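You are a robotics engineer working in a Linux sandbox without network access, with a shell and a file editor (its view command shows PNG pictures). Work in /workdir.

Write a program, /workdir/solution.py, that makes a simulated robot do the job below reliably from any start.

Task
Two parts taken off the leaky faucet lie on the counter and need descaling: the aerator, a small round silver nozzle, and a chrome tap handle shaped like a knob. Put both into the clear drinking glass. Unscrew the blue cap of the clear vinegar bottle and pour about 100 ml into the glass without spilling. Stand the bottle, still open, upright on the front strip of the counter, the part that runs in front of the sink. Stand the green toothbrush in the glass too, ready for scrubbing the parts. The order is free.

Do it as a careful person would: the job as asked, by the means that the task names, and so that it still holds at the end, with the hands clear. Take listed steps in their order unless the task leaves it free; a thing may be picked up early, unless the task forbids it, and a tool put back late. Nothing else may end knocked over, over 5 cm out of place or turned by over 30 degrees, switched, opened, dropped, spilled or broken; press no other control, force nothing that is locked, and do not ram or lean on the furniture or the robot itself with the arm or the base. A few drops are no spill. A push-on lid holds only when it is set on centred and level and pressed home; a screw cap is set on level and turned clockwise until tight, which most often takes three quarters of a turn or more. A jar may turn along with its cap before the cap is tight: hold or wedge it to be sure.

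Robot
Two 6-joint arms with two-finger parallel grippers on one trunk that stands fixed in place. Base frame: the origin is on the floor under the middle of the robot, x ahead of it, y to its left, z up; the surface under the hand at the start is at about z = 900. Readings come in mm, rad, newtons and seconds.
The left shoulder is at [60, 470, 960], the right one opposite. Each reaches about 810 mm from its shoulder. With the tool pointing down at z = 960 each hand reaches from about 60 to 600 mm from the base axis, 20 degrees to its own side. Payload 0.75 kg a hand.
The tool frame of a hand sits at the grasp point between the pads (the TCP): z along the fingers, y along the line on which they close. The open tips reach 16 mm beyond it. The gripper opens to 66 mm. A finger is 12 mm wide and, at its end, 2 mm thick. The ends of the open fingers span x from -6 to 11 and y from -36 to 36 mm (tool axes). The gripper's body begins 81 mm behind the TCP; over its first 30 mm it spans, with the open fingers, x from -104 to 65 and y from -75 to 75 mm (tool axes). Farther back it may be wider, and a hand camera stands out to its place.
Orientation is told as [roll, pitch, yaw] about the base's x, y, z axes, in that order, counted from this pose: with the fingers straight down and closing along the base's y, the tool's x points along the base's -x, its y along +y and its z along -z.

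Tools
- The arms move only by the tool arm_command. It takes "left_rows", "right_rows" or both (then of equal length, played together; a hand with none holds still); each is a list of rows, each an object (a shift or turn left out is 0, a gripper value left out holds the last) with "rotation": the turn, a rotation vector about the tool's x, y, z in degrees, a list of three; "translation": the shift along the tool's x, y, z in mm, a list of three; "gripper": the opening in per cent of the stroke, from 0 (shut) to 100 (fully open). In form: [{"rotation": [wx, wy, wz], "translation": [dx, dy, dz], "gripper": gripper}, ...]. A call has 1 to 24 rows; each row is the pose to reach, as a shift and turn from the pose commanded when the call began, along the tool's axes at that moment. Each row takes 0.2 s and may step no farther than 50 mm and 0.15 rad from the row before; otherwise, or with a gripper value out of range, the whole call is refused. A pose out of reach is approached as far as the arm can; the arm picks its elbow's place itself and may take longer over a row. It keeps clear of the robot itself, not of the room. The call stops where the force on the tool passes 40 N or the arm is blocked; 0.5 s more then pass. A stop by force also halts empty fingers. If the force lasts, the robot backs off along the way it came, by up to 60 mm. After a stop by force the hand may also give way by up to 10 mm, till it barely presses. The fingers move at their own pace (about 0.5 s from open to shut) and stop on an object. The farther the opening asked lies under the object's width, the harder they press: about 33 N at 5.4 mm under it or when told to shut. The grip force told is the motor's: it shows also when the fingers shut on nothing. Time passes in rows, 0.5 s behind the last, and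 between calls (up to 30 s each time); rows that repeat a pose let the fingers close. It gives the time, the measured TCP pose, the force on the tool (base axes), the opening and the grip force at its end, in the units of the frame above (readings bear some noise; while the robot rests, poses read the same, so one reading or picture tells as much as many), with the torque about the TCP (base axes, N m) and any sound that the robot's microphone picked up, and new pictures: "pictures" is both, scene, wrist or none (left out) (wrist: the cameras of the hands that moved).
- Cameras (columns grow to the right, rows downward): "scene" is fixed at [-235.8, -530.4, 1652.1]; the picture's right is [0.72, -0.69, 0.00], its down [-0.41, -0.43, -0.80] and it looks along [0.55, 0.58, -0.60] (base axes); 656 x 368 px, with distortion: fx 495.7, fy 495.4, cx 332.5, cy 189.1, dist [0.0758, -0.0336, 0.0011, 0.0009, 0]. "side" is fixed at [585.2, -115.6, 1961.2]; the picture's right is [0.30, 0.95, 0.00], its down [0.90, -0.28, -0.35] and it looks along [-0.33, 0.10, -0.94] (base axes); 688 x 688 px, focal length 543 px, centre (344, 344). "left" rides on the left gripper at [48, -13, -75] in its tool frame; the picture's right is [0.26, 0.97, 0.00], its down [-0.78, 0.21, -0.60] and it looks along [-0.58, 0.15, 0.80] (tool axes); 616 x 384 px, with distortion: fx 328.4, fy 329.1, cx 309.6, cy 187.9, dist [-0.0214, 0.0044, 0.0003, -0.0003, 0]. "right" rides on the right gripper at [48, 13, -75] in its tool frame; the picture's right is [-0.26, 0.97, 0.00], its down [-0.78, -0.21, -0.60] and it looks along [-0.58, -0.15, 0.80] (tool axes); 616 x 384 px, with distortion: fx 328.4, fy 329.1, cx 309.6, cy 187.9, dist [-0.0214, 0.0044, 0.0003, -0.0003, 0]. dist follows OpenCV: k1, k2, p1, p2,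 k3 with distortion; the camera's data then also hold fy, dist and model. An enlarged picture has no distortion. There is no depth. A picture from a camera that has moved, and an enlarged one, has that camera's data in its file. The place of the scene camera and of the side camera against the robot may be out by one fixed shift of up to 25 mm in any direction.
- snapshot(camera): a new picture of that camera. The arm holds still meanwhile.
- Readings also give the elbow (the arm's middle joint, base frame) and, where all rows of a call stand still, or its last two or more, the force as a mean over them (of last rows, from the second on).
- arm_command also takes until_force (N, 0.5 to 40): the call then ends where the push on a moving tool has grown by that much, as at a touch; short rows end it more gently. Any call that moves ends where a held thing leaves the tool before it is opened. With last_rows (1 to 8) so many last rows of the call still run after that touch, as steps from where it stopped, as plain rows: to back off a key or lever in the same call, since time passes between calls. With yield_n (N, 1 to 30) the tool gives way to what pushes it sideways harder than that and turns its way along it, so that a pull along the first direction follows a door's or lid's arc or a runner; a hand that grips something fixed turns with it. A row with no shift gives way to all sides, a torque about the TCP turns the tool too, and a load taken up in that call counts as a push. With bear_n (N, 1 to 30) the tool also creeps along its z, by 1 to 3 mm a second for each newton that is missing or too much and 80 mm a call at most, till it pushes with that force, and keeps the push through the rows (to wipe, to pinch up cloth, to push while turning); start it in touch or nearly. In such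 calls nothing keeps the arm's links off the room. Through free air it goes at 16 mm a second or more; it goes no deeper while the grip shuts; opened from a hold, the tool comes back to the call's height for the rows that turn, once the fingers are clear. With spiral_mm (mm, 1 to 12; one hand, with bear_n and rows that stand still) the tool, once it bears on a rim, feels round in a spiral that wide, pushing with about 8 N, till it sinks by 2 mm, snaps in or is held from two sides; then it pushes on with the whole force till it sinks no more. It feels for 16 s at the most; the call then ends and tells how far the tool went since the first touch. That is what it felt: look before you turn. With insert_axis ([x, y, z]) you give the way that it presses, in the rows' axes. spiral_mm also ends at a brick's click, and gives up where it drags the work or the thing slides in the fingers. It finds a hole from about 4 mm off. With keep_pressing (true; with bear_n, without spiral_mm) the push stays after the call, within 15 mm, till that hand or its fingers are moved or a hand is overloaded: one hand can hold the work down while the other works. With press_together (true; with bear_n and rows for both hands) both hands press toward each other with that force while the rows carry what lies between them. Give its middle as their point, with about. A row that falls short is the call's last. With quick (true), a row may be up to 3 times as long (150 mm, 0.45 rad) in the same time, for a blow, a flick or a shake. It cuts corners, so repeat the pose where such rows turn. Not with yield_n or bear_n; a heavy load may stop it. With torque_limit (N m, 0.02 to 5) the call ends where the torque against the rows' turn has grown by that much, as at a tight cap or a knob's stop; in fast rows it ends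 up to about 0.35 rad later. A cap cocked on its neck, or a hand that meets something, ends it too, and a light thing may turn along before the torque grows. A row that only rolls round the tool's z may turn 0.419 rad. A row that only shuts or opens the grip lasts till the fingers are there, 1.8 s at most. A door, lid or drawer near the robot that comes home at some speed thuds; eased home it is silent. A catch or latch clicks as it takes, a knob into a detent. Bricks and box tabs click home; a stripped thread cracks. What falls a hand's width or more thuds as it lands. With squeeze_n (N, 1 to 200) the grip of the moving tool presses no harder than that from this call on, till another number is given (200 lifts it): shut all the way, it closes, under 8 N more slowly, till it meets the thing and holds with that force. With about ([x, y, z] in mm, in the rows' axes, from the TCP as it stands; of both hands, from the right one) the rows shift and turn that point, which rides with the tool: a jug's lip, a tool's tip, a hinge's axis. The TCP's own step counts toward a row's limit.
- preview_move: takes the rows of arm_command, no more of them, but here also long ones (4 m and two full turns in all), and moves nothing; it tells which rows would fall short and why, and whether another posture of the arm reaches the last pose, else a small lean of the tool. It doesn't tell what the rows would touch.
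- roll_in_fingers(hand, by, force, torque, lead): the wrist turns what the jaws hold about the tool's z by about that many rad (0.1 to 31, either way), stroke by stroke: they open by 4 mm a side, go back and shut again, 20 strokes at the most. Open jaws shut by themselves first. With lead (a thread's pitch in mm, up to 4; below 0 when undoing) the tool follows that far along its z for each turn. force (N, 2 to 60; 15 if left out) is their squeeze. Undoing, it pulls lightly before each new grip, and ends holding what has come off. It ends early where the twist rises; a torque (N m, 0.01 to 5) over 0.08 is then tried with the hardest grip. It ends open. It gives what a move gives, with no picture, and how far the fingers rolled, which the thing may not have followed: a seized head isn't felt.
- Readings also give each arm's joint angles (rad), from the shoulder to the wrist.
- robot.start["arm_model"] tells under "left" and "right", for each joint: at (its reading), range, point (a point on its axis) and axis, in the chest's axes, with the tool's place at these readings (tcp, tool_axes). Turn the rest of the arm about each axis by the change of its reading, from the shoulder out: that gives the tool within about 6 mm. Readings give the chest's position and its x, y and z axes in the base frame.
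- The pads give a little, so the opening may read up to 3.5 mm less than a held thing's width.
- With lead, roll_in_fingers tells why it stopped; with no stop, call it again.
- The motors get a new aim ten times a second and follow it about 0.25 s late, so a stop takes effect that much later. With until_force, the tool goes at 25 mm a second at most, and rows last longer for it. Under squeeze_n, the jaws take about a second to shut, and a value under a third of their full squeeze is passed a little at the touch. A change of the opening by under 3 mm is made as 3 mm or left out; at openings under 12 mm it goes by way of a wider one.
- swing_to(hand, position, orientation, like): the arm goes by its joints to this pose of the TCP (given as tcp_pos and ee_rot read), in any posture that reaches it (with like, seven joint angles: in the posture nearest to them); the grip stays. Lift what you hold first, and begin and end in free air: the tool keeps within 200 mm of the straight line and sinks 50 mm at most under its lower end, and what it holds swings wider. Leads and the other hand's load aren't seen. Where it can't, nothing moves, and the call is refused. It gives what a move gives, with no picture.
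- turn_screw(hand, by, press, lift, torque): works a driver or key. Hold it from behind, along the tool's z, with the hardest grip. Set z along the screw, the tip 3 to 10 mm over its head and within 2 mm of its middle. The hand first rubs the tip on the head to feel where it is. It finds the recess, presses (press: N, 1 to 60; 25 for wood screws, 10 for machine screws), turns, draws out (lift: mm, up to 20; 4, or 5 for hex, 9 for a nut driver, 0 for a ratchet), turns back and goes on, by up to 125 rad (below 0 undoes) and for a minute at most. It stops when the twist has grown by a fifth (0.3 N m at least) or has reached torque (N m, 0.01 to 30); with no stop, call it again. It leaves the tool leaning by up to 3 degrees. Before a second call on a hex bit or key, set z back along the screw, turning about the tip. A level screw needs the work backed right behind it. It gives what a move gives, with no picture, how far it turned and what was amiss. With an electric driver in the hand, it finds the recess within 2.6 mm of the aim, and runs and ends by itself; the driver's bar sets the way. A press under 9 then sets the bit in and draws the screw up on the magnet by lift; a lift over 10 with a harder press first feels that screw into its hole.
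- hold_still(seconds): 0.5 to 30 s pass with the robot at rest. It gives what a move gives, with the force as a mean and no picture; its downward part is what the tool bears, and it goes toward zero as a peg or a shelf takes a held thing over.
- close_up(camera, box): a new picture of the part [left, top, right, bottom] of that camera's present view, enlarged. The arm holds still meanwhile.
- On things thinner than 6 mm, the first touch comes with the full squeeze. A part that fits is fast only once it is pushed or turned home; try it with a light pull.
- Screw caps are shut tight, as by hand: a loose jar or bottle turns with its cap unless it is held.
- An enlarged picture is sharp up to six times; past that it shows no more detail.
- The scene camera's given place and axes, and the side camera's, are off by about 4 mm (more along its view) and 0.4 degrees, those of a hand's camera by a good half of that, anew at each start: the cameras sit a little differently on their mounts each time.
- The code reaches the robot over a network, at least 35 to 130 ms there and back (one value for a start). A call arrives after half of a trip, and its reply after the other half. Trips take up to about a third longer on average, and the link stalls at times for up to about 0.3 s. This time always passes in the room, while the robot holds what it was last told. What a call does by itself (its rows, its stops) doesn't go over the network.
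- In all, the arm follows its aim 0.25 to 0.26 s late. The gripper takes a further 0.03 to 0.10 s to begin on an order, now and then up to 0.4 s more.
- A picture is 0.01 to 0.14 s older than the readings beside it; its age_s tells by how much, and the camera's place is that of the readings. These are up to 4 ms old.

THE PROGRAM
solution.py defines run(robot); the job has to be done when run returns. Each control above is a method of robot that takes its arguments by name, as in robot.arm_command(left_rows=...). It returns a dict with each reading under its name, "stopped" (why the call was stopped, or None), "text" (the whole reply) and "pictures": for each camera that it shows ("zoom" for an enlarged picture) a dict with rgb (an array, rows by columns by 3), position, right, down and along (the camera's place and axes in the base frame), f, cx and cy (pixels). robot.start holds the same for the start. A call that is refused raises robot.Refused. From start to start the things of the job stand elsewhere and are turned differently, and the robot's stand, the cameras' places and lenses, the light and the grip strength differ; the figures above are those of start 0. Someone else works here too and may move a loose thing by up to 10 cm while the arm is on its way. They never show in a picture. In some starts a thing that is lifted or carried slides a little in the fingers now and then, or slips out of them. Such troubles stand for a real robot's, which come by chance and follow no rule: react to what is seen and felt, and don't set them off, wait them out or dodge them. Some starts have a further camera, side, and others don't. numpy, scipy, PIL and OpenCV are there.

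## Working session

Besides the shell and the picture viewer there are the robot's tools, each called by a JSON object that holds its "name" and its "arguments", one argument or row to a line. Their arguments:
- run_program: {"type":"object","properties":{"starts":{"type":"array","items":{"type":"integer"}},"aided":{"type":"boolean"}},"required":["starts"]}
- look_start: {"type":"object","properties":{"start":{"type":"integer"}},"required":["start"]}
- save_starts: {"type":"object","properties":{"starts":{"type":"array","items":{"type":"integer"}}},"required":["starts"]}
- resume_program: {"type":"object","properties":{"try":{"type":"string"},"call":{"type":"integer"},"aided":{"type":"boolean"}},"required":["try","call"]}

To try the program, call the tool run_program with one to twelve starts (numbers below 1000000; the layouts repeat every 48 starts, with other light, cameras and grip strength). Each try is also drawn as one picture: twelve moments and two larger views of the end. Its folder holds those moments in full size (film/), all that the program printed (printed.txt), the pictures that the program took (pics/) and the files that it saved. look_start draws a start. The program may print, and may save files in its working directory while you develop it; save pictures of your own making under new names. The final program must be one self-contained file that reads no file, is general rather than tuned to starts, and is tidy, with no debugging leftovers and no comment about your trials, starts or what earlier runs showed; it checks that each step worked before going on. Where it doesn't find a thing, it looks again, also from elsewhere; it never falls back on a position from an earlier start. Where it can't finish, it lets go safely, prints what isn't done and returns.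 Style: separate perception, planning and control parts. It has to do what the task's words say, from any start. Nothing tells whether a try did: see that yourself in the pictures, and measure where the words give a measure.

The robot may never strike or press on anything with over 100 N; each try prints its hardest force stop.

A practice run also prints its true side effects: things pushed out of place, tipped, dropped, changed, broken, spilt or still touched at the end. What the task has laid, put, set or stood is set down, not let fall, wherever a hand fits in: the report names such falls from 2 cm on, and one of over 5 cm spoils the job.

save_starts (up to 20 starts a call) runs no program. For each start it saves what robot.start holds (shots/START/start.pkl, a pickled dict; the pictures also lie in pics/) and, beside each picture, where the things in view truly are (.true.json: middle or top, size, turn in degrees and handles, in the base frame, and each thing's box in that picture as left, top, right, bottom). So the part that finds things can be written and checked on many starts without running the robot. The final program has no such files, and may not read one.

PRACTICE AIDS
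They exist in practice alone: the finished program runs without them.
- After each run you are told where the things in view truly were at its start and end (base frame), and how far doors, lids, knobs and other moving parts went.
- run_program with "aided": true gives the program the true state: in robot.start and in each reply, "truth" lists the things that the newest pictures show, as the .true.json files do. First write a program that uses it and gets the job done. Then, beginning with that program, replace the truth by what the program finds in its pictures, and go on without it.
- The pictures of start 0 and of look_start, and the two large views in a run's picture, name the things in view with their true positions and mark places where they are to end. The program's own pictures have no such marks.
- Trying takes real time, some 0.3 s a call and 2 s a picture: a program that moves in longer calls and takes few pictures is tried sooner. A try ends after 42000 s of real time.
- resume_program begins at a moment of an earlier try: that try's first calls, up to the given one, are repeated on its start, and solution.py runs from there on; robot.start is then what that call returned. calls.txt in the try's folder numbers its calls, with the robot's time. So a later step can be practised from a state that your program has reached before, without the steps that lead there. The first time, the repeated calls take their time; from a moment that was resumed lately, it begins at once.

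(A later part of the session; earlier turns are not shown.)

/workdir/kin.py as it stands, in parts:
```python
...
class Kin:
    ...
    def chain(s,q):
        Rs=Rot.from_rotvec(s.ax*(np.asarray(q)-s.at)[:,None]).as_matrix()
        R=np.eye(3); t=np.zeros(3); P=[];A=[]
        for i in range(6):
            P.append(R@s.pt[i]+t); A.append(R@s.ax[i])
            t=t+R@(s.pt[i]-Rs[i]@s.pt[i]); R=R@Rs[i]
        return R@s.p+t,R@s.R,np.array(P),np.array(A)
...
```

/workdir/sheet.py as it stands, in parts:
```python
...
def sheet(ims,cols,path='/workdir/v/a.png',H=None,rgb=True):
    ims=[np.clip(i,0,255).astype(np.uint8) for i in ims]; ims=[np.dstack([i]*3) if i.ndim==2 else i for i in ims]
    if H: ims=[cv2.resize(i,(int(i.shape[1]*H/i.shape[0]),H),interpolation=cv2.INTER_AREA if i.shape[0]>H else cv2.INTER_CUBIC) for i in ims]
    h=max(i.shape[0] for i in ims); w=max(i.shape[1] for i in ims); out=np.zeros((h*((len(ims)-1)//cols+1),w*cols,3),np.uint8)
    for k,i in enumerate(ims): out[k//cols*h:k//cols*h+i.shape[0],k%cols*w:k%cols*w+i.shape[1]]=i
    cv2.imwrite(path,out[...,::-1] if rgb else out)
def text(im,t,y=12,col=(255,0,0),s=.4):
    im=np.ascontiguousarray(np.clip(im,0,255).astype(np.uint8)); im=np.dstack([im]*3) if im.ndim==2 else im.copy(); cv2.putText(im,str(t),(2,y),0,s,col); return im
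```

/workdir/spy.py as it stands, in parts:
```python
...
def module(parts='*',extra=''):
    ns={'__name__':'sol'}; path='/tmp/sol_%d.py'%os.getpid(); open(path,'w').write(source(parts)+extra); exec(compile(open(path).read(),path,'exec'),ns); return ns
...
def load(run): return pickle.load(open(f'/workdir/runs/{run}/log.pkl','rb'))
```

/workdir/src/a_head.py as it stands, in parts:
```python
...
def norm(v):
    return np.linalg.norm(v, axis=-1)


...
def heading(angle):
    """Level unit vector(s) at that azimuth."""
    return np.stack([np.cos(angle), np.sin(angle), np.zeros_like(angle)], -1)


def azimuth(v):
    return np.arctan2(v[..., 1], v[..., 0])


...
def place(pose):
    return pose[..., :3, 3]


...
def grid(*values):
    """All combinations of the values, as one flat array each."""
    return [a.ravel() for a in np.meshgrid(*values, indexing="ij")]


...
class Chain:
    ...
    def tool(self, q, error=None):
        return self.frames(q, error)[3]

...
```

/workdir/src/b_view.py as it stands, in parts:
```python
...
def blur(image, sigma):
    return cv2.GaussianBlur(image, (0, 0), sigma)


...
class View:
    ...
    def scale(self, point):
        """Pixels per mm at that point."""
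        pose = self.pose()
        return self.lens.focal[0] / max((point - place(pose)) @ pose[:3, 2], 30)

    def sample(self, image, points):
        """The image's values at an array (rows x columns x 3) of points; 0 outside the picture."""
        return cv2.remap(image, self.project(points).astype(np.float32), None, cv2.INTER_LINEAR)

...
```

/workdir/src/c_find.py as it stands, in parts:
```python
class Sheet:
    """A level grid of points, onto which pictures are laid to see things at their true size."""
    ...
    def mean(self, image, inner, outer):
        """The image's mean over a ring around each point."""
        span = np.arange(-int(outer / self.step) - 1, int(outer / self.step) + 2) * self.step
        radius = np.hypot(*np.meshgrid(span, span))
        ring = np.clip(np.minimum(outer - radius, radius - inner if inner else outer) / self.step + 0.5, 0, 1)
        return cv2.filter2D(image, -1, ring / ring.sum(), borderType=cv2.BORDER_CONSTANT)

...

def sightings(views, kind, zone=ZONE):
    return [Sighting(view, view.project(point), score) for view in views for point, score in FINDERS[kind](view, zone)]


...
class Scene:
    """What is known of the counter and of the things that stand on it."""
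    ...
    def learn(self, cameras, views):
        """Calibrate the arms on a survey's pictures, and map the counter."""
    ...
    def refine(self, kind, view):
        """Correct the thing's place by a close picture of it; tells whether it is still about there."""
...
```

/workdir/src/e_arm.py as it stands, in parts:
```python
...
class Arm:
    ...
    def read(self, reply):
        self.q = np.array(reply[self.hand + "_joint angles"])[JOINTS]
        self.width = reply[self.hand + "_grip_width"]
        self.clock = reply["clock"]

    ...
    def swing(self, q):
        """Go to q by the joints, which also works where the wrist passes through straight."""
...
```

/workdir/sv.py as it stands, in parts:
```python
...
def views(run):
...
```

```bash
cd /workdir && grep -v "^ *#[0-9]* \(swing\|trim\)" runs/024_start0/log.txt | sed 's/follow L arr ->/fL/; s/follow R arr ->/fR/' | cut -c1-120 | head -210
```

```text
#0 survey 
 #58 find bottle (   ) -> True P[415, 63, 900] yaw 0
 #58 find glass (   ) -> True P[435, -66, 900] yaw 0
 #58 find toothbrush (   ) -> True P[362, 184, 900] yaw 114
 #58 find aerator (   ) -> True P[295, -255, 900] yaw 0
 #58 find knob (   ) -> True P[431, -191, 900] yaw 125
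#58 uncap 
 #58 take bottle
  #59 grip L 66.00 ->  t=84 miss [3.9, 1.9, -2.1] w=65.9
   #62 fit_blue arr -> ([0.02, -0.54, 1.19] 0.72) 
  #62 refine bottle -> True P[415, 63, 900] yaw 0
  #63 fL  t=90 miss [-0.7, -0.9, -1.7] w=65.9
   #67 fit_blue arr -> ([-0.46, 0.34, 1.2] 0.76) 
  #67 refine bottle -> True P[414, 63, 900] yaw 0
  #68 fL  t=96 miss [-1.1, -0.9, -0.7] w=65.9
  #72 fL  t=102 miss [-0.5, -2.0, -0.1] w=65.9
  #73 grip L 0 ->  t=104 miss [-0.4, -1.0, 0.5] w=52.8
  #74 fL  t=106 miss [0.7, -0.6, -0.5] w=52.6
 #75 fL  t=107 miss [-0.3, -0.2, -1.4] w=52.6
 #76 fL  t=111 miss [0.7, -0.1, -3.9] w=52.6
 #80 grip R 50.00 ->  t=115 miss [3.8, -1.3, -2.3] w=50.0
 #84 fit_blue arr -> ([0.65, 5.51, 0.76] 0.88) 
 #85 fR  t=122 miss [-0.5, -0.2, -0.2] w=50.0
 #86 fit_blue arr -> ([-0.08, 0.29, 0.38] 0.81) 
 #87 fR  t=123 miss [-0.5, 0.2, -0.4] w=50.0
 #88 fR  t=128 miss [0.5, 1.4, 0.6] w=50.0
 #89 fR  t=130 miss [0.0, 0.8, -0.6] w=50.0
 #91 grip R 0 ->  t=132 miss [-0.3, 0.6, 0.8] w=30.0
 #93 fR  t=142 miss [-0.8, 0.2, 2.3] w=30.0
  #95 fR  t=144 miss [-0.0, 0.8, -0.2] w=30.0
 #96 comes_off L R -> True 
 #97 fR  t=147 miss [0.2, 0.7, -0.6] w=30.0
#97 leave cap
 #97 put R P[432, -430, 918]
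  #102 fR  t=156 miss [0.2, 1.1, 0.0] w=29.8
   #105 fR  t=159 miss [0.4, 1.9, 2.4] w=29.8
   #106 fR  t=160 miss [0.4, 0.3, 0.9] w=29.8
   #107 fR  t=160 miss [0.8, -0.4, 2.4] w=29.8
   #108 fR  t=161 miss [1.1, -0.3, 4.3] w=29.8
  #108 sink R 30 -> True t=161 miss [1.1, -0.3, 4.3] w=29.8
  #109 fR  t=162 miss [1.0, -0.3, 0.7] w=29.8
  #110 grip R 50.00 ->  t=164 miss [1.0, -0.4, 0.7] w=49.8
  #112 fR  t=168 miss [0.6, 1.3, -0.7] w=49.8
#112 pour 
 #115 fL  t=175 miss [-0.2, -0.3, -0.7] w=52.6
 #116 fL  t=178 miss [1.4, 0.4, -2.3] w=52.6
 #117 fL  t=181 miss [1.3, 0.3, -5.4] w=52.8
 #118 grip R 66.00 ->  t=182 miss [-3.3, 0.5, 3.6] w=65.7
  #122 find_ring [435.38, -65.98, 1010.0] 22 32.50 36.50 -> ([435.47, -64.61, 1010.0] 0.38) 
 #122 refine glass -> True P[435, -65, 900] yaw 0
 #123 fit_blue arr -> ([-1.24, -6.64, -2.05] 0.56) 
 #133 fL  t=200 miss [-0.2, -0.4, -4.8] w=52.8
 #135 fL  t=201 miss [0.9, 0.5, -0.6] w=52.8
 TILT 78 78.03599328389625
 #144 fL  t=209 miss [-0.7, -0.6, -3.1] w=52.8
 #148 fL  t=213 miss [1.2, 0.4, -1.4] w=52.8
 TILT 83 83.15623568335265
 #157 fL  t=221 miss [-1.7, -1.7, -4.9] w=52.8
 #161 fL  t=226 miss [-0.1, -0.3, -0.2] w=52.8
 TILT 86.5 86.05420678042512
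 #170 fL  t=233 miss [-0.7, -0.6, -2.5] w=52.2
 #183 fL  t=249 miss [-0.2, -1.0, 1.8] w=52.2
#185 leave bottle
 #185 put L P[471, 102, 1018]
  #186 fL  t=256 miss [0.6, -1.1, 0.4] w=52.2
  #187 fL  t=257 miss [1.5, 0.7, -1.5] w=52.2
   #191 fL  t=262 miss [-0.8, -0.8, -1.6] w=52.2
   #192 fL  t=262 miss [-0.4, -0.6, 1.9] w=52.2
   #193 fL  t=263 miss [-0.1, -0.5, 5.1] w=52.2
  #193 sink L 30 -> True t=263 miss [-0.1, -0.5, 5.1] w=52.2
  #194 fL  t=264 miss [0.1, 0.1, -0.4] w=52.2
  #195 grip L 66.00 ->  t=265 miss [-0.4, 0.7, 5.6] w=65.9
  #197 fL  t=269 miss [-1.1, 0.7, 0.1] w=65.9
  #198 fL  t=271 miss [1.0, -0.6, 0.9] w=65.9
  #199 fL  t=273 miss [0.5, 0.2, 1.6] w=65.9
#199 drop aerator
 #199 bring aerator
  #199 take aerator
   #202 grip R 46.00 ->  t=279 miss [-3.9, 1.1, 3.2] w=45.8
    #207 find_ring [295.44, -255.5, 910.0] 22 9 13.50 -> ([294.87, -256.64, 910.0] 0.59) 
   #207 refine aerator -> True P[295, -257, 900] yaw 0
   #208 fR  t=288 miss [0.8, -0.6, 0.0] w=45.8
    #212 find_ring [294.87, -256.64, 910.0] 22 9 13.50 -> ([294.77, -256.49, 910.0] 0.58) 
   #212 refine aerator -> True P[295, -256, 900] yaw 0
   #213 fR  t=293 miss [-0.8, -0.6, -0.4] w=45.8
    #217 fR  t=297 miss [-0.2, -0.9, -0.8] w=45.8
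    #218 fR  t=298 miss [0.6, -0.2, -0.1] w=45.8
    #219 fR  t=298 miss [1.1, 0.2, 1.2] w=45.8
    #220 fR  t=299 miss [1.0, -0.3, 4.0] w=45.8
    #221 fR  t=300 miss [1.1, 0.4, 7.5] w=45.8
   #221 sink R 30 -> True t=300 miss [1.1, 0.4, 7.5] w=45.8
   #222 fR  t=301 miss [0.3, 0.8, -0.1] w=45.8
   #223 fR  t=302 miss [-1.1, 0.5, -0.2] w=45.8
   #224 grip R 0 ->  t=303 miss [-0.1, -0.3, 1.1] w=23.2
   #225 fR  t=305 miss [0.5, -0.4, -1.1] w=23.2
   #231 find_ring [435.47, -64.61, 1010.0] 22 32.50 36.50 -> ([434.59, -65.66, 1010.0] 0.42) 
  #231 refine glass -> True P[435, -66, 900] yaw 0
  #232 fR  t=313 miss [0.1, -0.6, 0.6] w=23.2
   #236 find_ring [434.59, -65.66, 1010.0] 22 32.50 36.50 -> ([435.84, -64.47, 1010.0] 0.39) 
  #236 refine glass -> True P[436, -64, 900] yaw 0
 #237 fR  t=320 miss [0.2, -0.3, -1.7] w=23.4
 #238 grip R 32.40 ->  t=322 miss [-0.4, 0.7, -1.6] w=32.3
 #240 fR  t=326 miss [-0.5, -1.3, -0.2] w=32.3
 #241 fR  t=327 miss [0.1, -0.6, -0.3] w=32.3
#242 drop knob
 #242 bring knob
  #242 take knob
   #243 grip R 56.00 ->  t=329 miss [-0.3, -1.8, -1.3] w=56.2
    #249 find_ring [431.4, -191.34, 947.0] 22 8 17 -> ([430.77, -190.21, 947.0] 0.51) 
   #249 refine knob -> True P[431, -190, 900] yaw 125
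   #250 fR  t=337 miss [-0.3, 0.5, -0.7] w=56.2
    #251 find_ring [430.77, -190.21, 947.0] 22 8 17 -> ([430.85, -190.52, 947.0] 0.52) 
   #251 refine knob -> True P[431, -191, 900] yaw 125
   #252 fR  t=339 miss [-0.5, 1.0, -0.2] w=56.2
   #253 grip R 0 ->  t=341 miss [-0.4, 1.1, -0.6] w=33.4
   #254 fR  t=343 miss [-0.5, 0.5, -1.9] w=33.4
   #259 find_ring [435.84, -64.47, 1010.0] 22 32.50 36.50 -> ([435.3, -65.55, 1010.0] 0.33) 
  #259 refine glass -> True P[435, -66, 900] yaw 0
  #260 fR  t=351 miss [0.3, -1.6, 0.3] w=33.4
   #262 find_ring [435.3, -65.55, 1010.0] 22 32.50 36.50 -> ([432.9, -66.6, 1010.0] 0.19) 
  #262 refine glass -> True P[433, -67, 900] yaw 0
 #263 fR  t=355 miss [-0.5, 0.0, -1.3] w=33.4
 #264 grip R 42.40 ->  t=356 miss [-0.4, -0.3, -0.3] w=42.6
 #266 fR  t=360 miss [0.4, -0.8, 1.1] w=42.6
 #267 fR  t=361 miss [0.1, 1.4, -0.6] w=42.6
#268 stand_brush 
 #268 bring toothbrush
  #268 take toothbrush
   #271 grip L 34.00 ->  t=367 miss [-7.1, -2.1, 5.8] w=34.0
   #276 refine toothbrush -> True P[361, 183, 900] yaw 115
   #277 fL  t=375 miss [0.3, 0.2, 1.5] w=34.0
   #281 refine toothbrush -> True P[360, 183, 900] yaw 115
   #282 fL  t=380 miss [1.1, -0.6, -1.1] w=34.0
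   #285 fL  t=384 miss [1.6, -0.9, 0.9] w=34.0
    #289 fL  t=388 miss [0.5, -1.0, 1.5] w=34.0
    #290 fL  t=389 miss [0.6, 0.0, 1.0] w=34.0
    #291 fL  t=390 miss [1.1, -0.1, 4.1] w=33.8
   #291 sink L 30 -> True t=390 miss [1.1, -0.1, 4.1] w=33.8
   #292 fL  t=390 miss [0.5, -0.7, -0.0] w=33.6
   #293 fL  t=391 miss [-1.1, -0.2, -1.2] w=34.0
   #294 grip L 0 ->  t=393 miss [-0.8, -0.0, -0.7] w=13.7
   #295 fL  t=394 miss [-0.3, -1.5, -0.0] w=13.7
  !! swing Refused it found no way there; nothing moved
 !! bring Refused it found no way there; nothing moved
!! stand_brush Refused it found no way there; nothing moved
Traceback (most recent call last):
  File "/workdir/devrun.py", line 7, in go
    try: ns['run'](r)
         ~~~~~~~~~^^^
  File "/tmp/sol_5613.py", line 1543, in run
    job.stand_brush()
    ~~~~~~~~~~~~~~~^^
  File "<string>", line 24, in g
  File "/tmp/sol_5613.py", line 1527, in stand_brush
    arm, way = self.bring("toothbrush", self.planner.stand)
               ~~~~~~~~~~^^^^^^^^^^^^^^^^^^^^^^^^^^^^^^^^^^
  File "<string>", line 24, in g
  File "/tmp/sol_5613.py", line 1435, in bring
    way = self.home_in(arm, "glass", insertion(kind, use(arm, arm.held).pose), looks=2)
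  File "/tmp/sol_5613.py", line 1369, in home_in
    self.reach(arm, way[0])
    ~~~~~~~~~~^^^^^^^^^^^^^
  File "/tmp/sol_5613.py", line 1316, in reach
    self.go(arm, arm.chain.solve(pose))
    ~~~~~~~^^^^^^^^^^^^^^^^^^^^^^^^^^^^
  File "/tmp/sol_5613.py", line 1313, in go
    arm.swing(via)
    ~~~~~~~~~^^^^^
  File "<string>", line 24, in g
  File "/tmp/sol_5613.py", line 1207, in swing
    self.finish(self.robot.swing_to(hand=self.hand, position=place(pose).tolist(), orientation=angles.tolist(),
                ~~~~~~~~~~~~~~~~~~~^^^^^^^^^^^^^^^^^^^^^^^^^^^^^^^^^^^^^^^^^^^^^^^^^^^^^^^^^^^^^^^^^^^^^^^^^^^^
  File "/workdir/spy.py", line 26, in call
    if isinstance(r,str): raise s.Refused(r)
                          ^^^^^^^^^^^^^^^^^^
Refused: it found no way there; nothing moved
```

View /workdir/runs/024_start0/film.png

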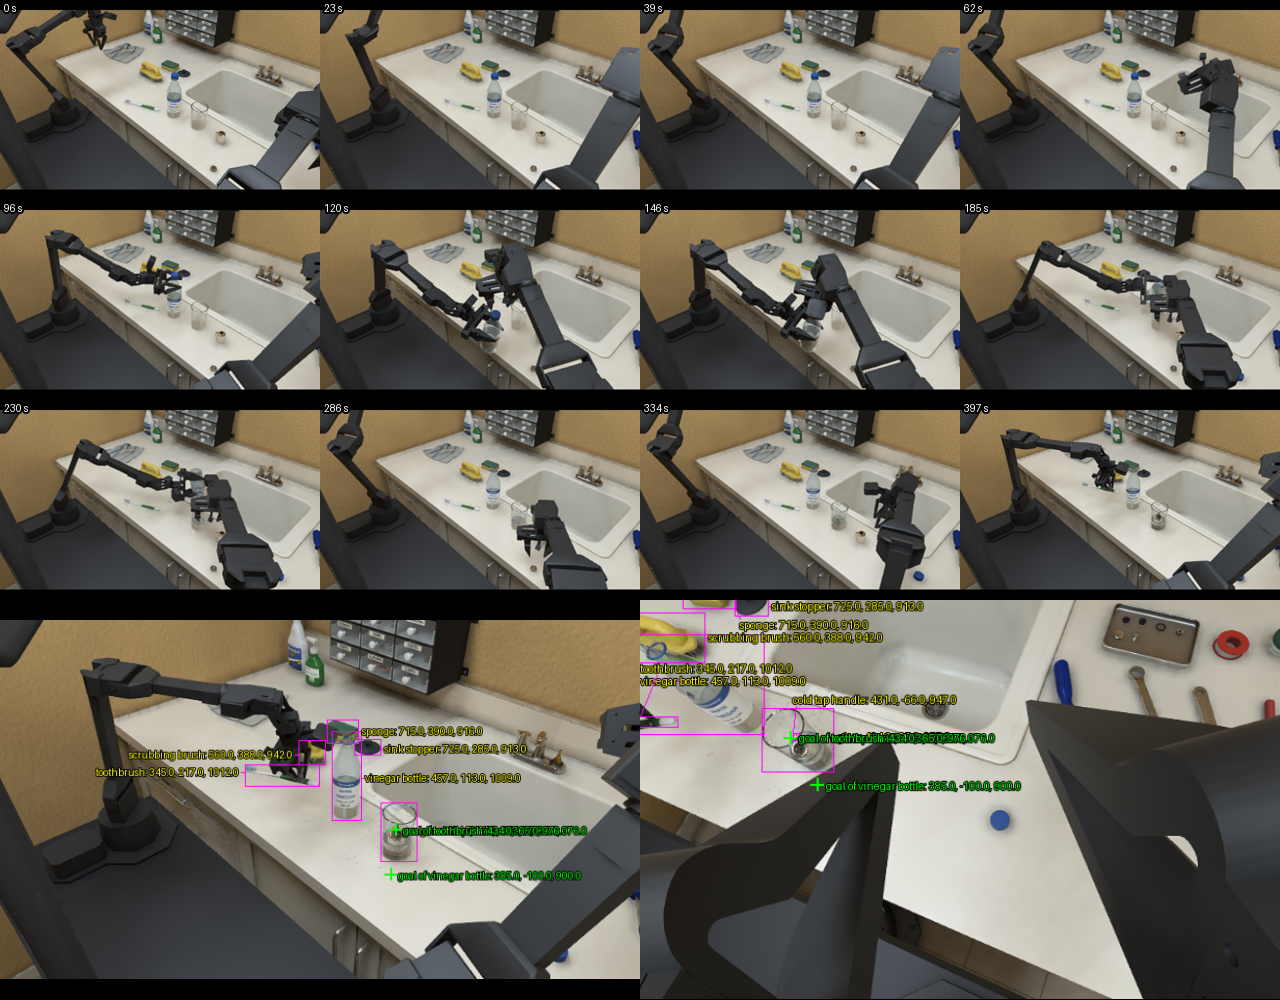

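```bash
cd /workdir && export OMP_NUM_THREADS=1 OPENBLAS_NUM_THREADS=1; wc -l src/*; tail -32 runs/024_start0/log.txt | head -8; python - <<'E'
from sv import *
L=load('024_start0'); print(L[-1]['args'],np.degrees(L[-1]['args']['like']),np.degrees(L[-2]['reply']['left_joint angles']))
a=Arm(types.SimpleNamespace(start=L[0]['reply']),'left'); q0=np.array(L[-2]['reply']['left_joint angles'])[JOINTS]; q1=np.array(L[-1]['args']['like'])[JOINTS]
print(place(a.chain.tool(np.linspace(q0,q1,8))))
ims=[]
for i,e in enumerate(L):
    if e['name']=='close_up' and 120<i<185: ims.append(text(e['reply']['pictures']['zoom']['rgb'][::-1,::-1],i,y=30,s=1)); print(i,ims[-1].shape[:2],e['reply'].get('clock'),end=' ')
sheet([i[:,i.shape[1]//2-i.shape[0]//2:][:,:i.shape[0]] if i.shape[1]>i.shape[0] else i for i in ims],7,H=290)
E
```

```text
  234 src/a_head.py
  132 src/b_view.py
  402 src/c_find.py
  343 src/d_plan.py
  166 src/e_arm.py
  268 src/f_job.py
 1545 total
  File "/workdir/devrun.py", line 7, in go
    try: ns['run'](r)
         ~~~~~~~~~^^^
  File "/tmp/sol_5613.py", line 1543, in run
    job.stand_brush()
    ~~~~~~~~~~~~~~~^^
  File "<string>", line 24, in g
  File "/tmp/sol_5613.py", line 1527, in stand_brush
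{'hand': 'left', 'position': [358.01404275820147, 20.01515513582089, 1238.8245466998721], 'orientation': [-2.7526586528168293, -1.3577062103800086, 1.9410704578803493], 'like': [1.0880494541596841, -0.014463322019777375, 0.0, 1.790473688132404, 0.6227633825697291, -0.49154409069352867, -0.5396898024639285]} [ 62.3  -0.8   0.  102.6  35.7 -28.2 -30.9] [48.5  5.8  0.  90.8 -9.7 71.8 -9.2]
[[ 367.7  170.8 1025.1]
 [ 364.8  115.8 1035.1]
 [ 359.8   67.6 1057.5]
 [ 354.9   29.9 1089.7]
 [ 351.8    5.5 1128.1]
 [ 351.4   -4.2 1168.4]
 [ 353.9    1.  1206.6]
 [ 358.    20.  1238.8]]
122 (385, 616) None 123 (385, 616) None 126 (385, 616) None 129 (385, 616) None 132 (385, 616) None 134 (385, 616) None 136 (385, 616) None 138 (385, 616) None 140 (385, 616) None 142 (385, 616) None 145 (385, 616) None 147 (385, 616) None 149 (385, 616) None 151 (385, 616) None 153 (385, 616) None 155 (385, 616) None 158 (385, 616) None 160 (385, 616) None 162 (385, 616) None 164 (385, 616) None 166 (385, 616) None 168 (385, 616) None 171 (385, 616) None 173 (385, 616) None 176 (385, 616) None 179 (385, 616) None 182 (385, 616) None 
```

View /workdir/v/a.png

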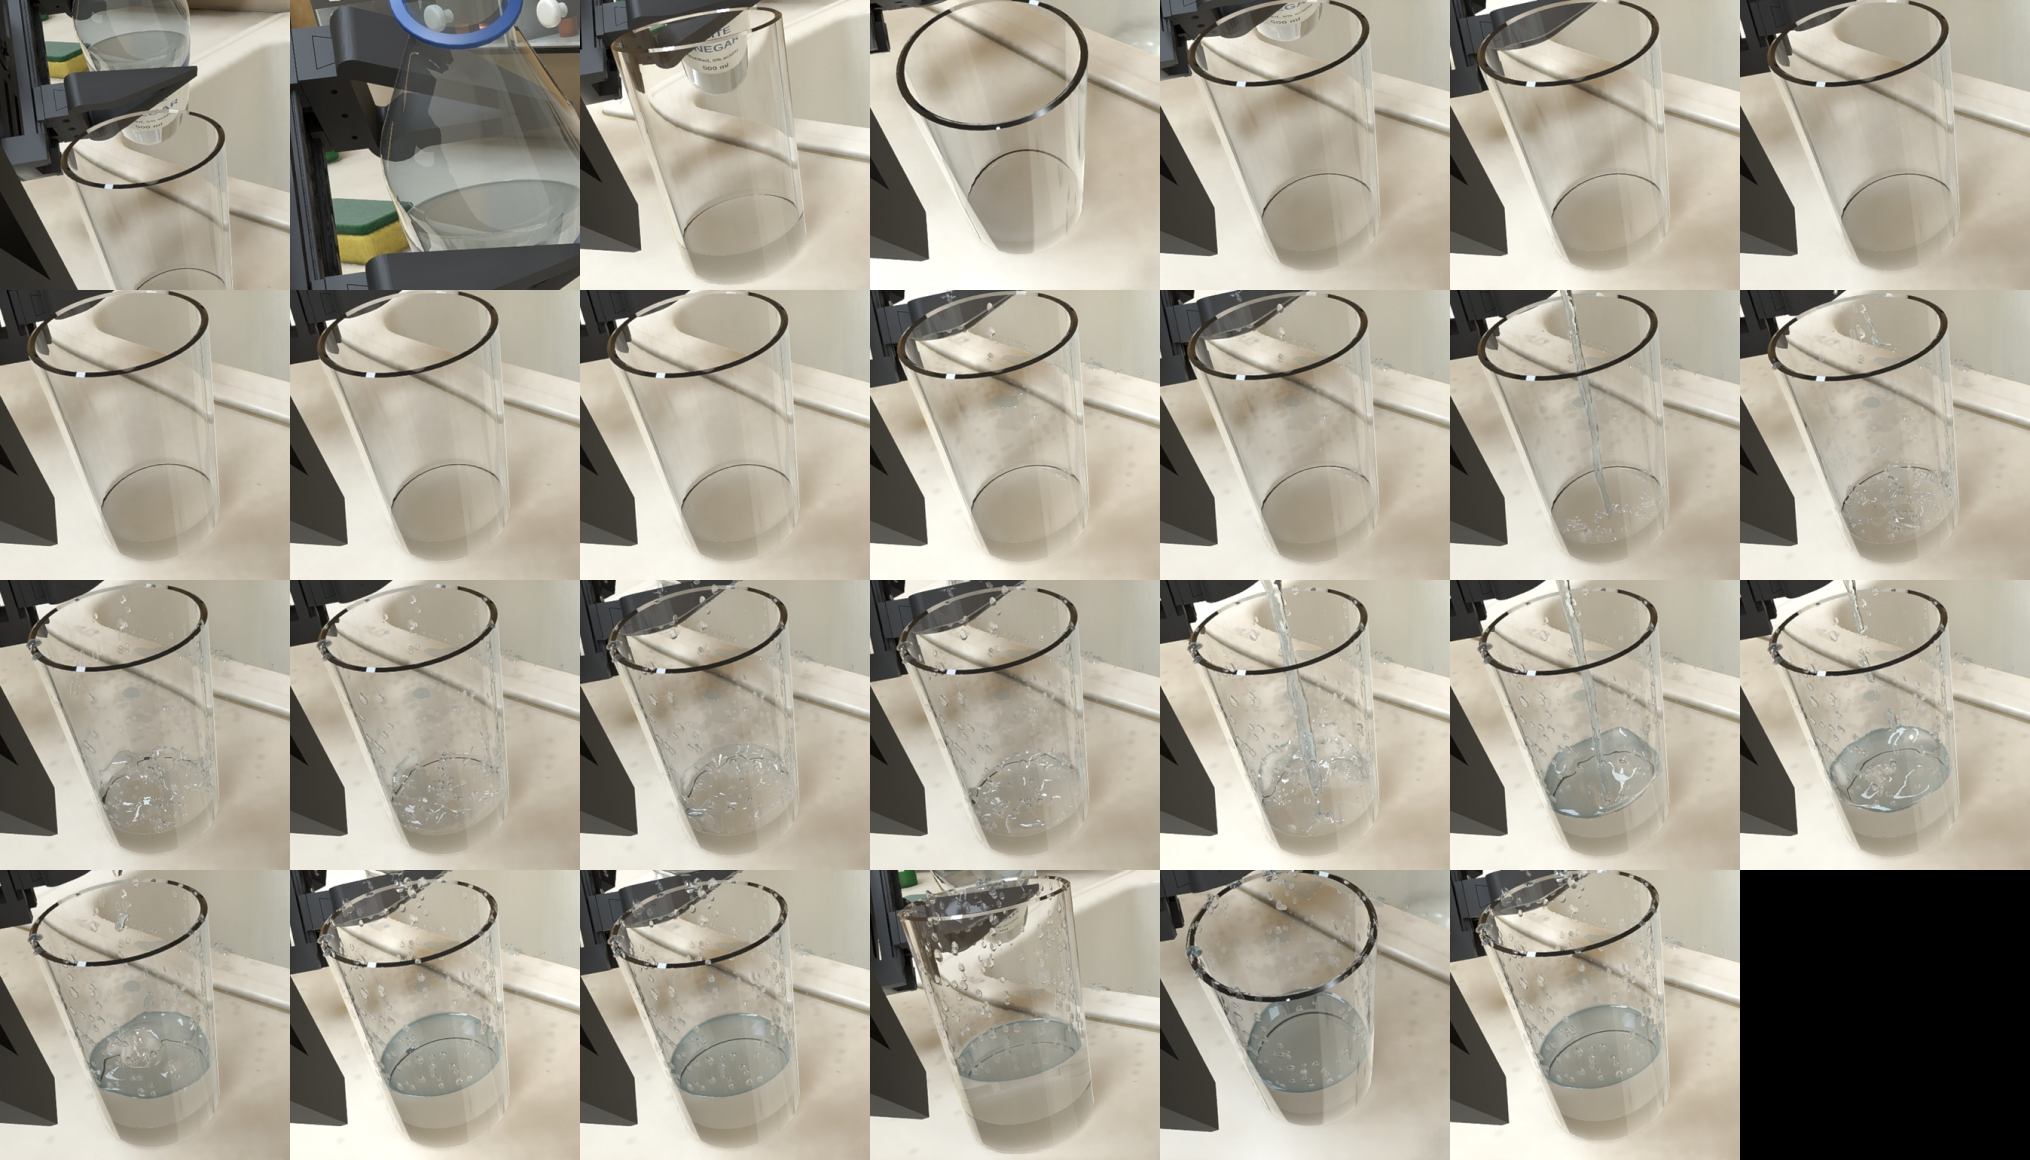

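```bash
cd /workdir && export OMP_NUM_THREADS=1 OPENBLAS_NUM_THREADS=1; cat >> sv.py <<'E'
def learned(run):
    """arms, views (with .call), scene after the survey"""
    import os
    arms,V=views(run); f=f'/workdir/runs/{run}/learn.pkl'; cams=[a.camera for a in arms.values()]; sc=Scene()
    calls=[i for i,e in enumerate(load(run)) if e['name'] in('snapshot','close_up') and not isinstance(e['reply'],str) and e['args']['camera'] in arms]
    for v,c in zip(V,calls): v.call=c
    if not os.path.exists(f):
        sc.learn(cams,V[:18]); pickle.dump(([(c.chain.error,c.skew,c.white) for c in cams],sc.__dict__),open(f,'wb'))
    cal,sc.__dict__=pickle.load(open(f,'rb'))
    for c,e in zip(cams,cal): c.chain.error,c.skew,c.white=e
    return arms,{v.call:v for v in V},sc
E
cat > t_gauge.py <<'E'
from sv import *
import matplotlib; matplotlib.use('Agg')
E
python -c "import matplotlib" ; cat > t_gauge.py <<'E'
from sv import *
arms,V,sc=learned('024_start0'); ims=[]
def unroll(v,G):
    z,a=np.meshgrid(np.arange(990,908,-.5),deg(np.arange(-90,270,2)),indexing='ij'); t=azimuth(place(G)-v.eye)
    P=place(G)*[1,1,0]+UP*z[...,None]+heading(t-a)*(np.interp(z-COUNTER,*GLASS.T)-GLASS_WALL)[...,None]
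    return v.sample(blur(v.tone,.5*v.scale(P[0,0])),P)
for ref,cs in((134,(145,149,151,155,160,162,164,166,168,171,173)),(126,(176,)),(129,(179,))):
    sc.refine('glass',V[ref]); G=sc.things['glass']; r=np.log(unroll(V[ref],G)+.05)
    for c in cs:
        u=np.log(unroll(V[c],G)+.05)-r; b=u[...,2]-u[...,0]
        ims.append(text(np.vstack([np.exp(u+r)*200,np.dstack([60+b*700]*3),np.dstack([128+u.mean(2)*300]*3)]),c))
sheet(ims,13)
t=deg(np.arange(50,101,2.5)); h,y=grid(np.arange(3.5,218,1.),np.arange(-31.75,32,.5)); R=np.interp(h,BOTTLE[:,0],np.where(BOTTLE[:,0]>190,14.3,BOTTLE[:,1]))-1.5
w=2*np.sqrt(np.maximum(R*R-y*y,0))*.5/1000
print([(round(np.degrees(a),1),round(w[(h-218)*np.cos(a)+(y+12.5)*np.sin(a)<0].sum())) for a in t])
E
python t_gauge.py
```

```text
[(np.float64(50.0), 495), (np.float64(52.5), 494), (np.float64(55.0), 494), (np.float64(57.5), 492), (np.float64(60.0), 490), (np.float64(62.5), 486), (np.float64(65.0), 480), (np.float64(67.5), 472), (np.float64(70.0), 460), (np.float64(72.5), 445), (np.float64(75.0), 423), (np.float64(77.5), 392), (np.float64(80.0), 346), (np.float64(82.5), 291), (np.float64(85.0), 232), (np.float64(87.5), 173), (np.float64(90.0), 116), (np.float64(92.5), 66), (np.float64(95.0), 27), (np.float64(97.5), 9), (np.float64(100.0), 2)]Traceback (most recent call last):
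  File "<string>", line 1, in <module>
    import matplotlib
ModuleNotFoundError: No module named 'matplotlib'
```

View /workdir/v/a.png

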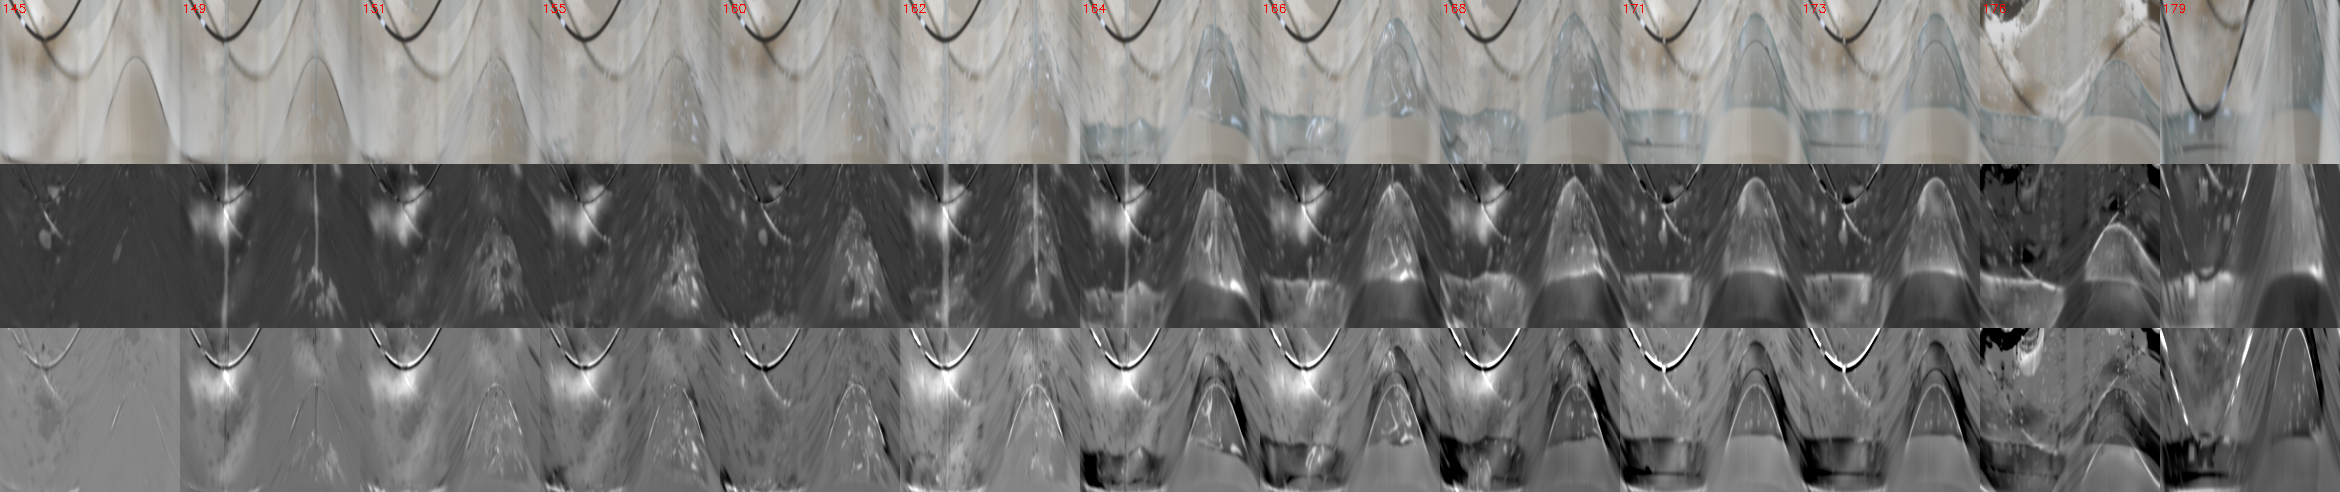

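```bash
cd /workdir && export OMP_NUM_THREADS=1 OPENBLAS_NUM_THREADS=1; python - <<'E'
s=open('src/c_find.py').read()
s=s.replace('''def sightings(views''','''def liquid_in(view, glass):
    """The ml in the glass, and how distinct the edge of the surface is: it is darker and bluer than the counter."""
    levels = np.arange(GLASS_FLOOR - 2, RIM - 25, 0.5)
    radii = np.interp(levels - COUNTER, *GLASS.T) - GLASS_WALL
    tone = np.log(blur(view.tone, max(0.5, 0.4 * view.scale(place(glass)))) + 0.05)
    tinge = tone[..., 2] - tone[..., 0] - 0.3 * tone.mean(2)
    steps = []
    for side in (1, -1):
        around = side * heading(azimuth(place(glass) - view.eye) + deg(np.arange(-56, 57, 4)))
        wall = view.sample(tinge, place(glass) + UP * (levels - COUNTER)[:, None, None] + around * radii[:, None, None])
        steps.append(np.median(-side * ndimage.gaussian_filter1d(wall, 3.5, axis=0, order=1, mode="nearest"), 1) * 9)
    both = np.sqrt(np.prod(ndimage.gaussian_filter1d(np.maximum(steps, 0), 3, axis=1), 0))
    volumes = np.cumsum(np.pi * radii ** 2 * 0.5 * (levels > GLASS_FLOOR)) / 1000
    return volumes[both.argmax()], both.max()


def stir_in(view, before, glass):
    """How much the fine pattern on the glass's floor has changed since the earlier picture."""
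    sheet = Sheet.around(place(glass), 26, GLASS_FLOOR, 0.5)
    now, then = (each.sample(blur(np.log(each.grey + 0.05), max(0.5, 0.4 * each.scale(place(glass)))), sheet.points) for each in (view, before))
    change = now - then
    return np.percentile(abs(change - blur(change, 5))[norm((sheet.points - place(glass))[..., :2]) < 23], 98)


def sightings(views''')
open('src/c_find.py','w').write(s)
E
cat > t_gauge.py <<'E'
from sv import *
import time
arms,V,sc=learned('024_start0'); sc.refine('glass',V[134]); G=sc.things['glass']; p=V[132]
for c in sorted(V):
    if 133<c<183:
        if c>175: sc.refine('glass',V[c]); G=sc.things['glass']
        t=time.time(); print(c,'%.0f ml %.3f'%liquid_in(V[c],G),'stir %.3f'%stir_in(V[c],p,G),'%.2fs'%(time.time()-t)); p=V[c]
E
python t_gauge.py
```

```text
134 99 ml 0.005 stir 0.020 0.02s
136 176 ml 0.003 stir 0.022 0.02s
138 176 ml 0.004 stir 0.017 0.02s
140 173 ml 0.003 stir 0.056 0.02s
142 173 ml 0.004 stir 0.020 0.02s
145 108 ml 0.004 stir 0.042 0.02s
147 79 ml 0.004 stir 0.039 0.02s
149 1 ml 0.003 stir 0.062 0.02s
151 0 ml 0.004 stir 0.109 0.02s
153 4 ml 0.007 stir 0.219 0.02s
155 0 ml 0.006 stir 0.226 0.02s
158 9 ml 0.021 stir 0.166 0.02s
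160 1 ml 0.020 stir 0.159 0.02s
162 4 ml 0.008 stir 0.165 0.02s
164 34 ml 0.054 stir 0.187 0.02s
166 46 ml 0.084 stir 0.227 0.02s
168 52 ml 0.083 stir 0.220 0.02s
171 55 ml 0.105 stir 0.160 0.02s
173 55 ml 0.106 stir 0.014 0.02s
176 59 ml 0.081 stir 0.096 0.02s
179 53 ml 0.091 stir 0.114 0.01s
182 56 ml 0.084 stir 0.125 0.01s
```

```bash
cd /workdir && tail -4 runs/024_start0/calls.txt | cut -c1-200; cat > solution.py <<'E'
import sys; sys.path.insert(0,'/workdir')
from spy import *
import types
globals().update({k:v for k,v in module().items() if not k.startswith('__')})
def run(robot):
    L=load('024_start0'); a=Arm(types.SimpleNamespace(start=L[0]['reply']),'left'); a.robot=robot; a.read(robot.start); a.aim=a.goal=a.q
    q0=a.q; q1=np.array(L[-1]['args']['like'])[JOINTS]
    for t in (1,.5,.6,.7,.8,.9,1,0,1):
        try: a.swing(q0+(q1-q0)*t); print(t,'ok',np.degrees(a.q),a.clock)
        except robot.Refused as e: print(t,e)
E
```

```text
294 392.6 s arm_command
295 394.4 s arm_command
296 395.6 s swing_to
297 397.0 s hold_still
```

{"name": "resume_program", "arguments": {
  "try": "024_start0",
  "call": 297
}}

```text
start 0: the program ran to its end; ended at 416 s after 16 calls; force stops 0; side effects: toothbrush is still touched; picture: runs/025_start0/film.png
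truly, at the start (base frame, mm): aerator middle [295.0, -256.0, 905.0], turned 157.0 degrees; glass middle [434.0, -65.0, 955.0], turned -43.0 degrees; cold tap handle middle [427.0, -187.0, 924.0], turned 129.0 degrees; vinegar bottle middle [413.0, 64.0, 1009.0], turned -51.0 degrees; counter front strip top [385.0, -100.0, 900.0], turned -90.0 degrees; toothbrush middle [345.0, 217.0, 908.0], turned 114.0 degrees; scrubbing brush middle [560.0, 388.0, 942.0], turned -87.0 degrees; vinegar bottle cap middle [413.0, 64.0, 1113.0], turned -51.0 degrees
truly, at the end (base frame, mm): aerator middle [445.0, -54.0, 921.0], turned 168.0 degrees; glass middle [434.0, -65.0, 955.0], turned -43.0 degrees; cold tap handle middle [431.0, -66.0, 947.0], turned 45.0 degrees; vinegar bottle middle [457.0, 113.0, 1009.0], turned -48.0 degrees; counter front strip top [385.0, -100.0, 900.0], turned -90.0 degrees; toothbrush middle [368.0, 13.0, 1188.0], turned -31.0 degrees
truly, parts that move: right sink cupboard door turns from 0 (shut) to 100 (open) degrees: 0 at the start, 0 to 0 on the way, 0 at the end; spout outlet turns from 0 (shut) to 0 (open) degrees: 0 at the start, 0 to 0 on the way, 0 at the end; swing spout turns from -60 (shut) to 60 (open) degrees: 17 at the start, 17 to 17 on the way, 17 at the end; left sink cupboard door turns from 0 (shut) to 100 (open) degrees: 0 at the start, 0 to 0 on the way, 0 at the end
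1 it found no way there; nothing moved
0.5 ok [ 55.6   2.4  96.8  12.6  21.6 -19.8] 400.5
0.6 ok [ 56.8   1.7  97.9  17.6  11.7 -22.6] 403.0
0.7 ok [ 58.3   1.1  99.   20.1   1.7 -22.5] 405.5
0.8 ok [ 59.7   0.4 100.1  28.9  -7.8 -28.7] 408.0
0.9 ok [ 61.   -0.3 101.2  31.8 -17.8 -29.2] 410.5
1 ok [ 62.3  -0.9 102.5  35.7 -28.1 -30.7] 413.0
0 it found no way there; nothing moved
1 ok [ 62.4  -0.9 102.7  35.2 -28.3 -30.6] 415.5
```

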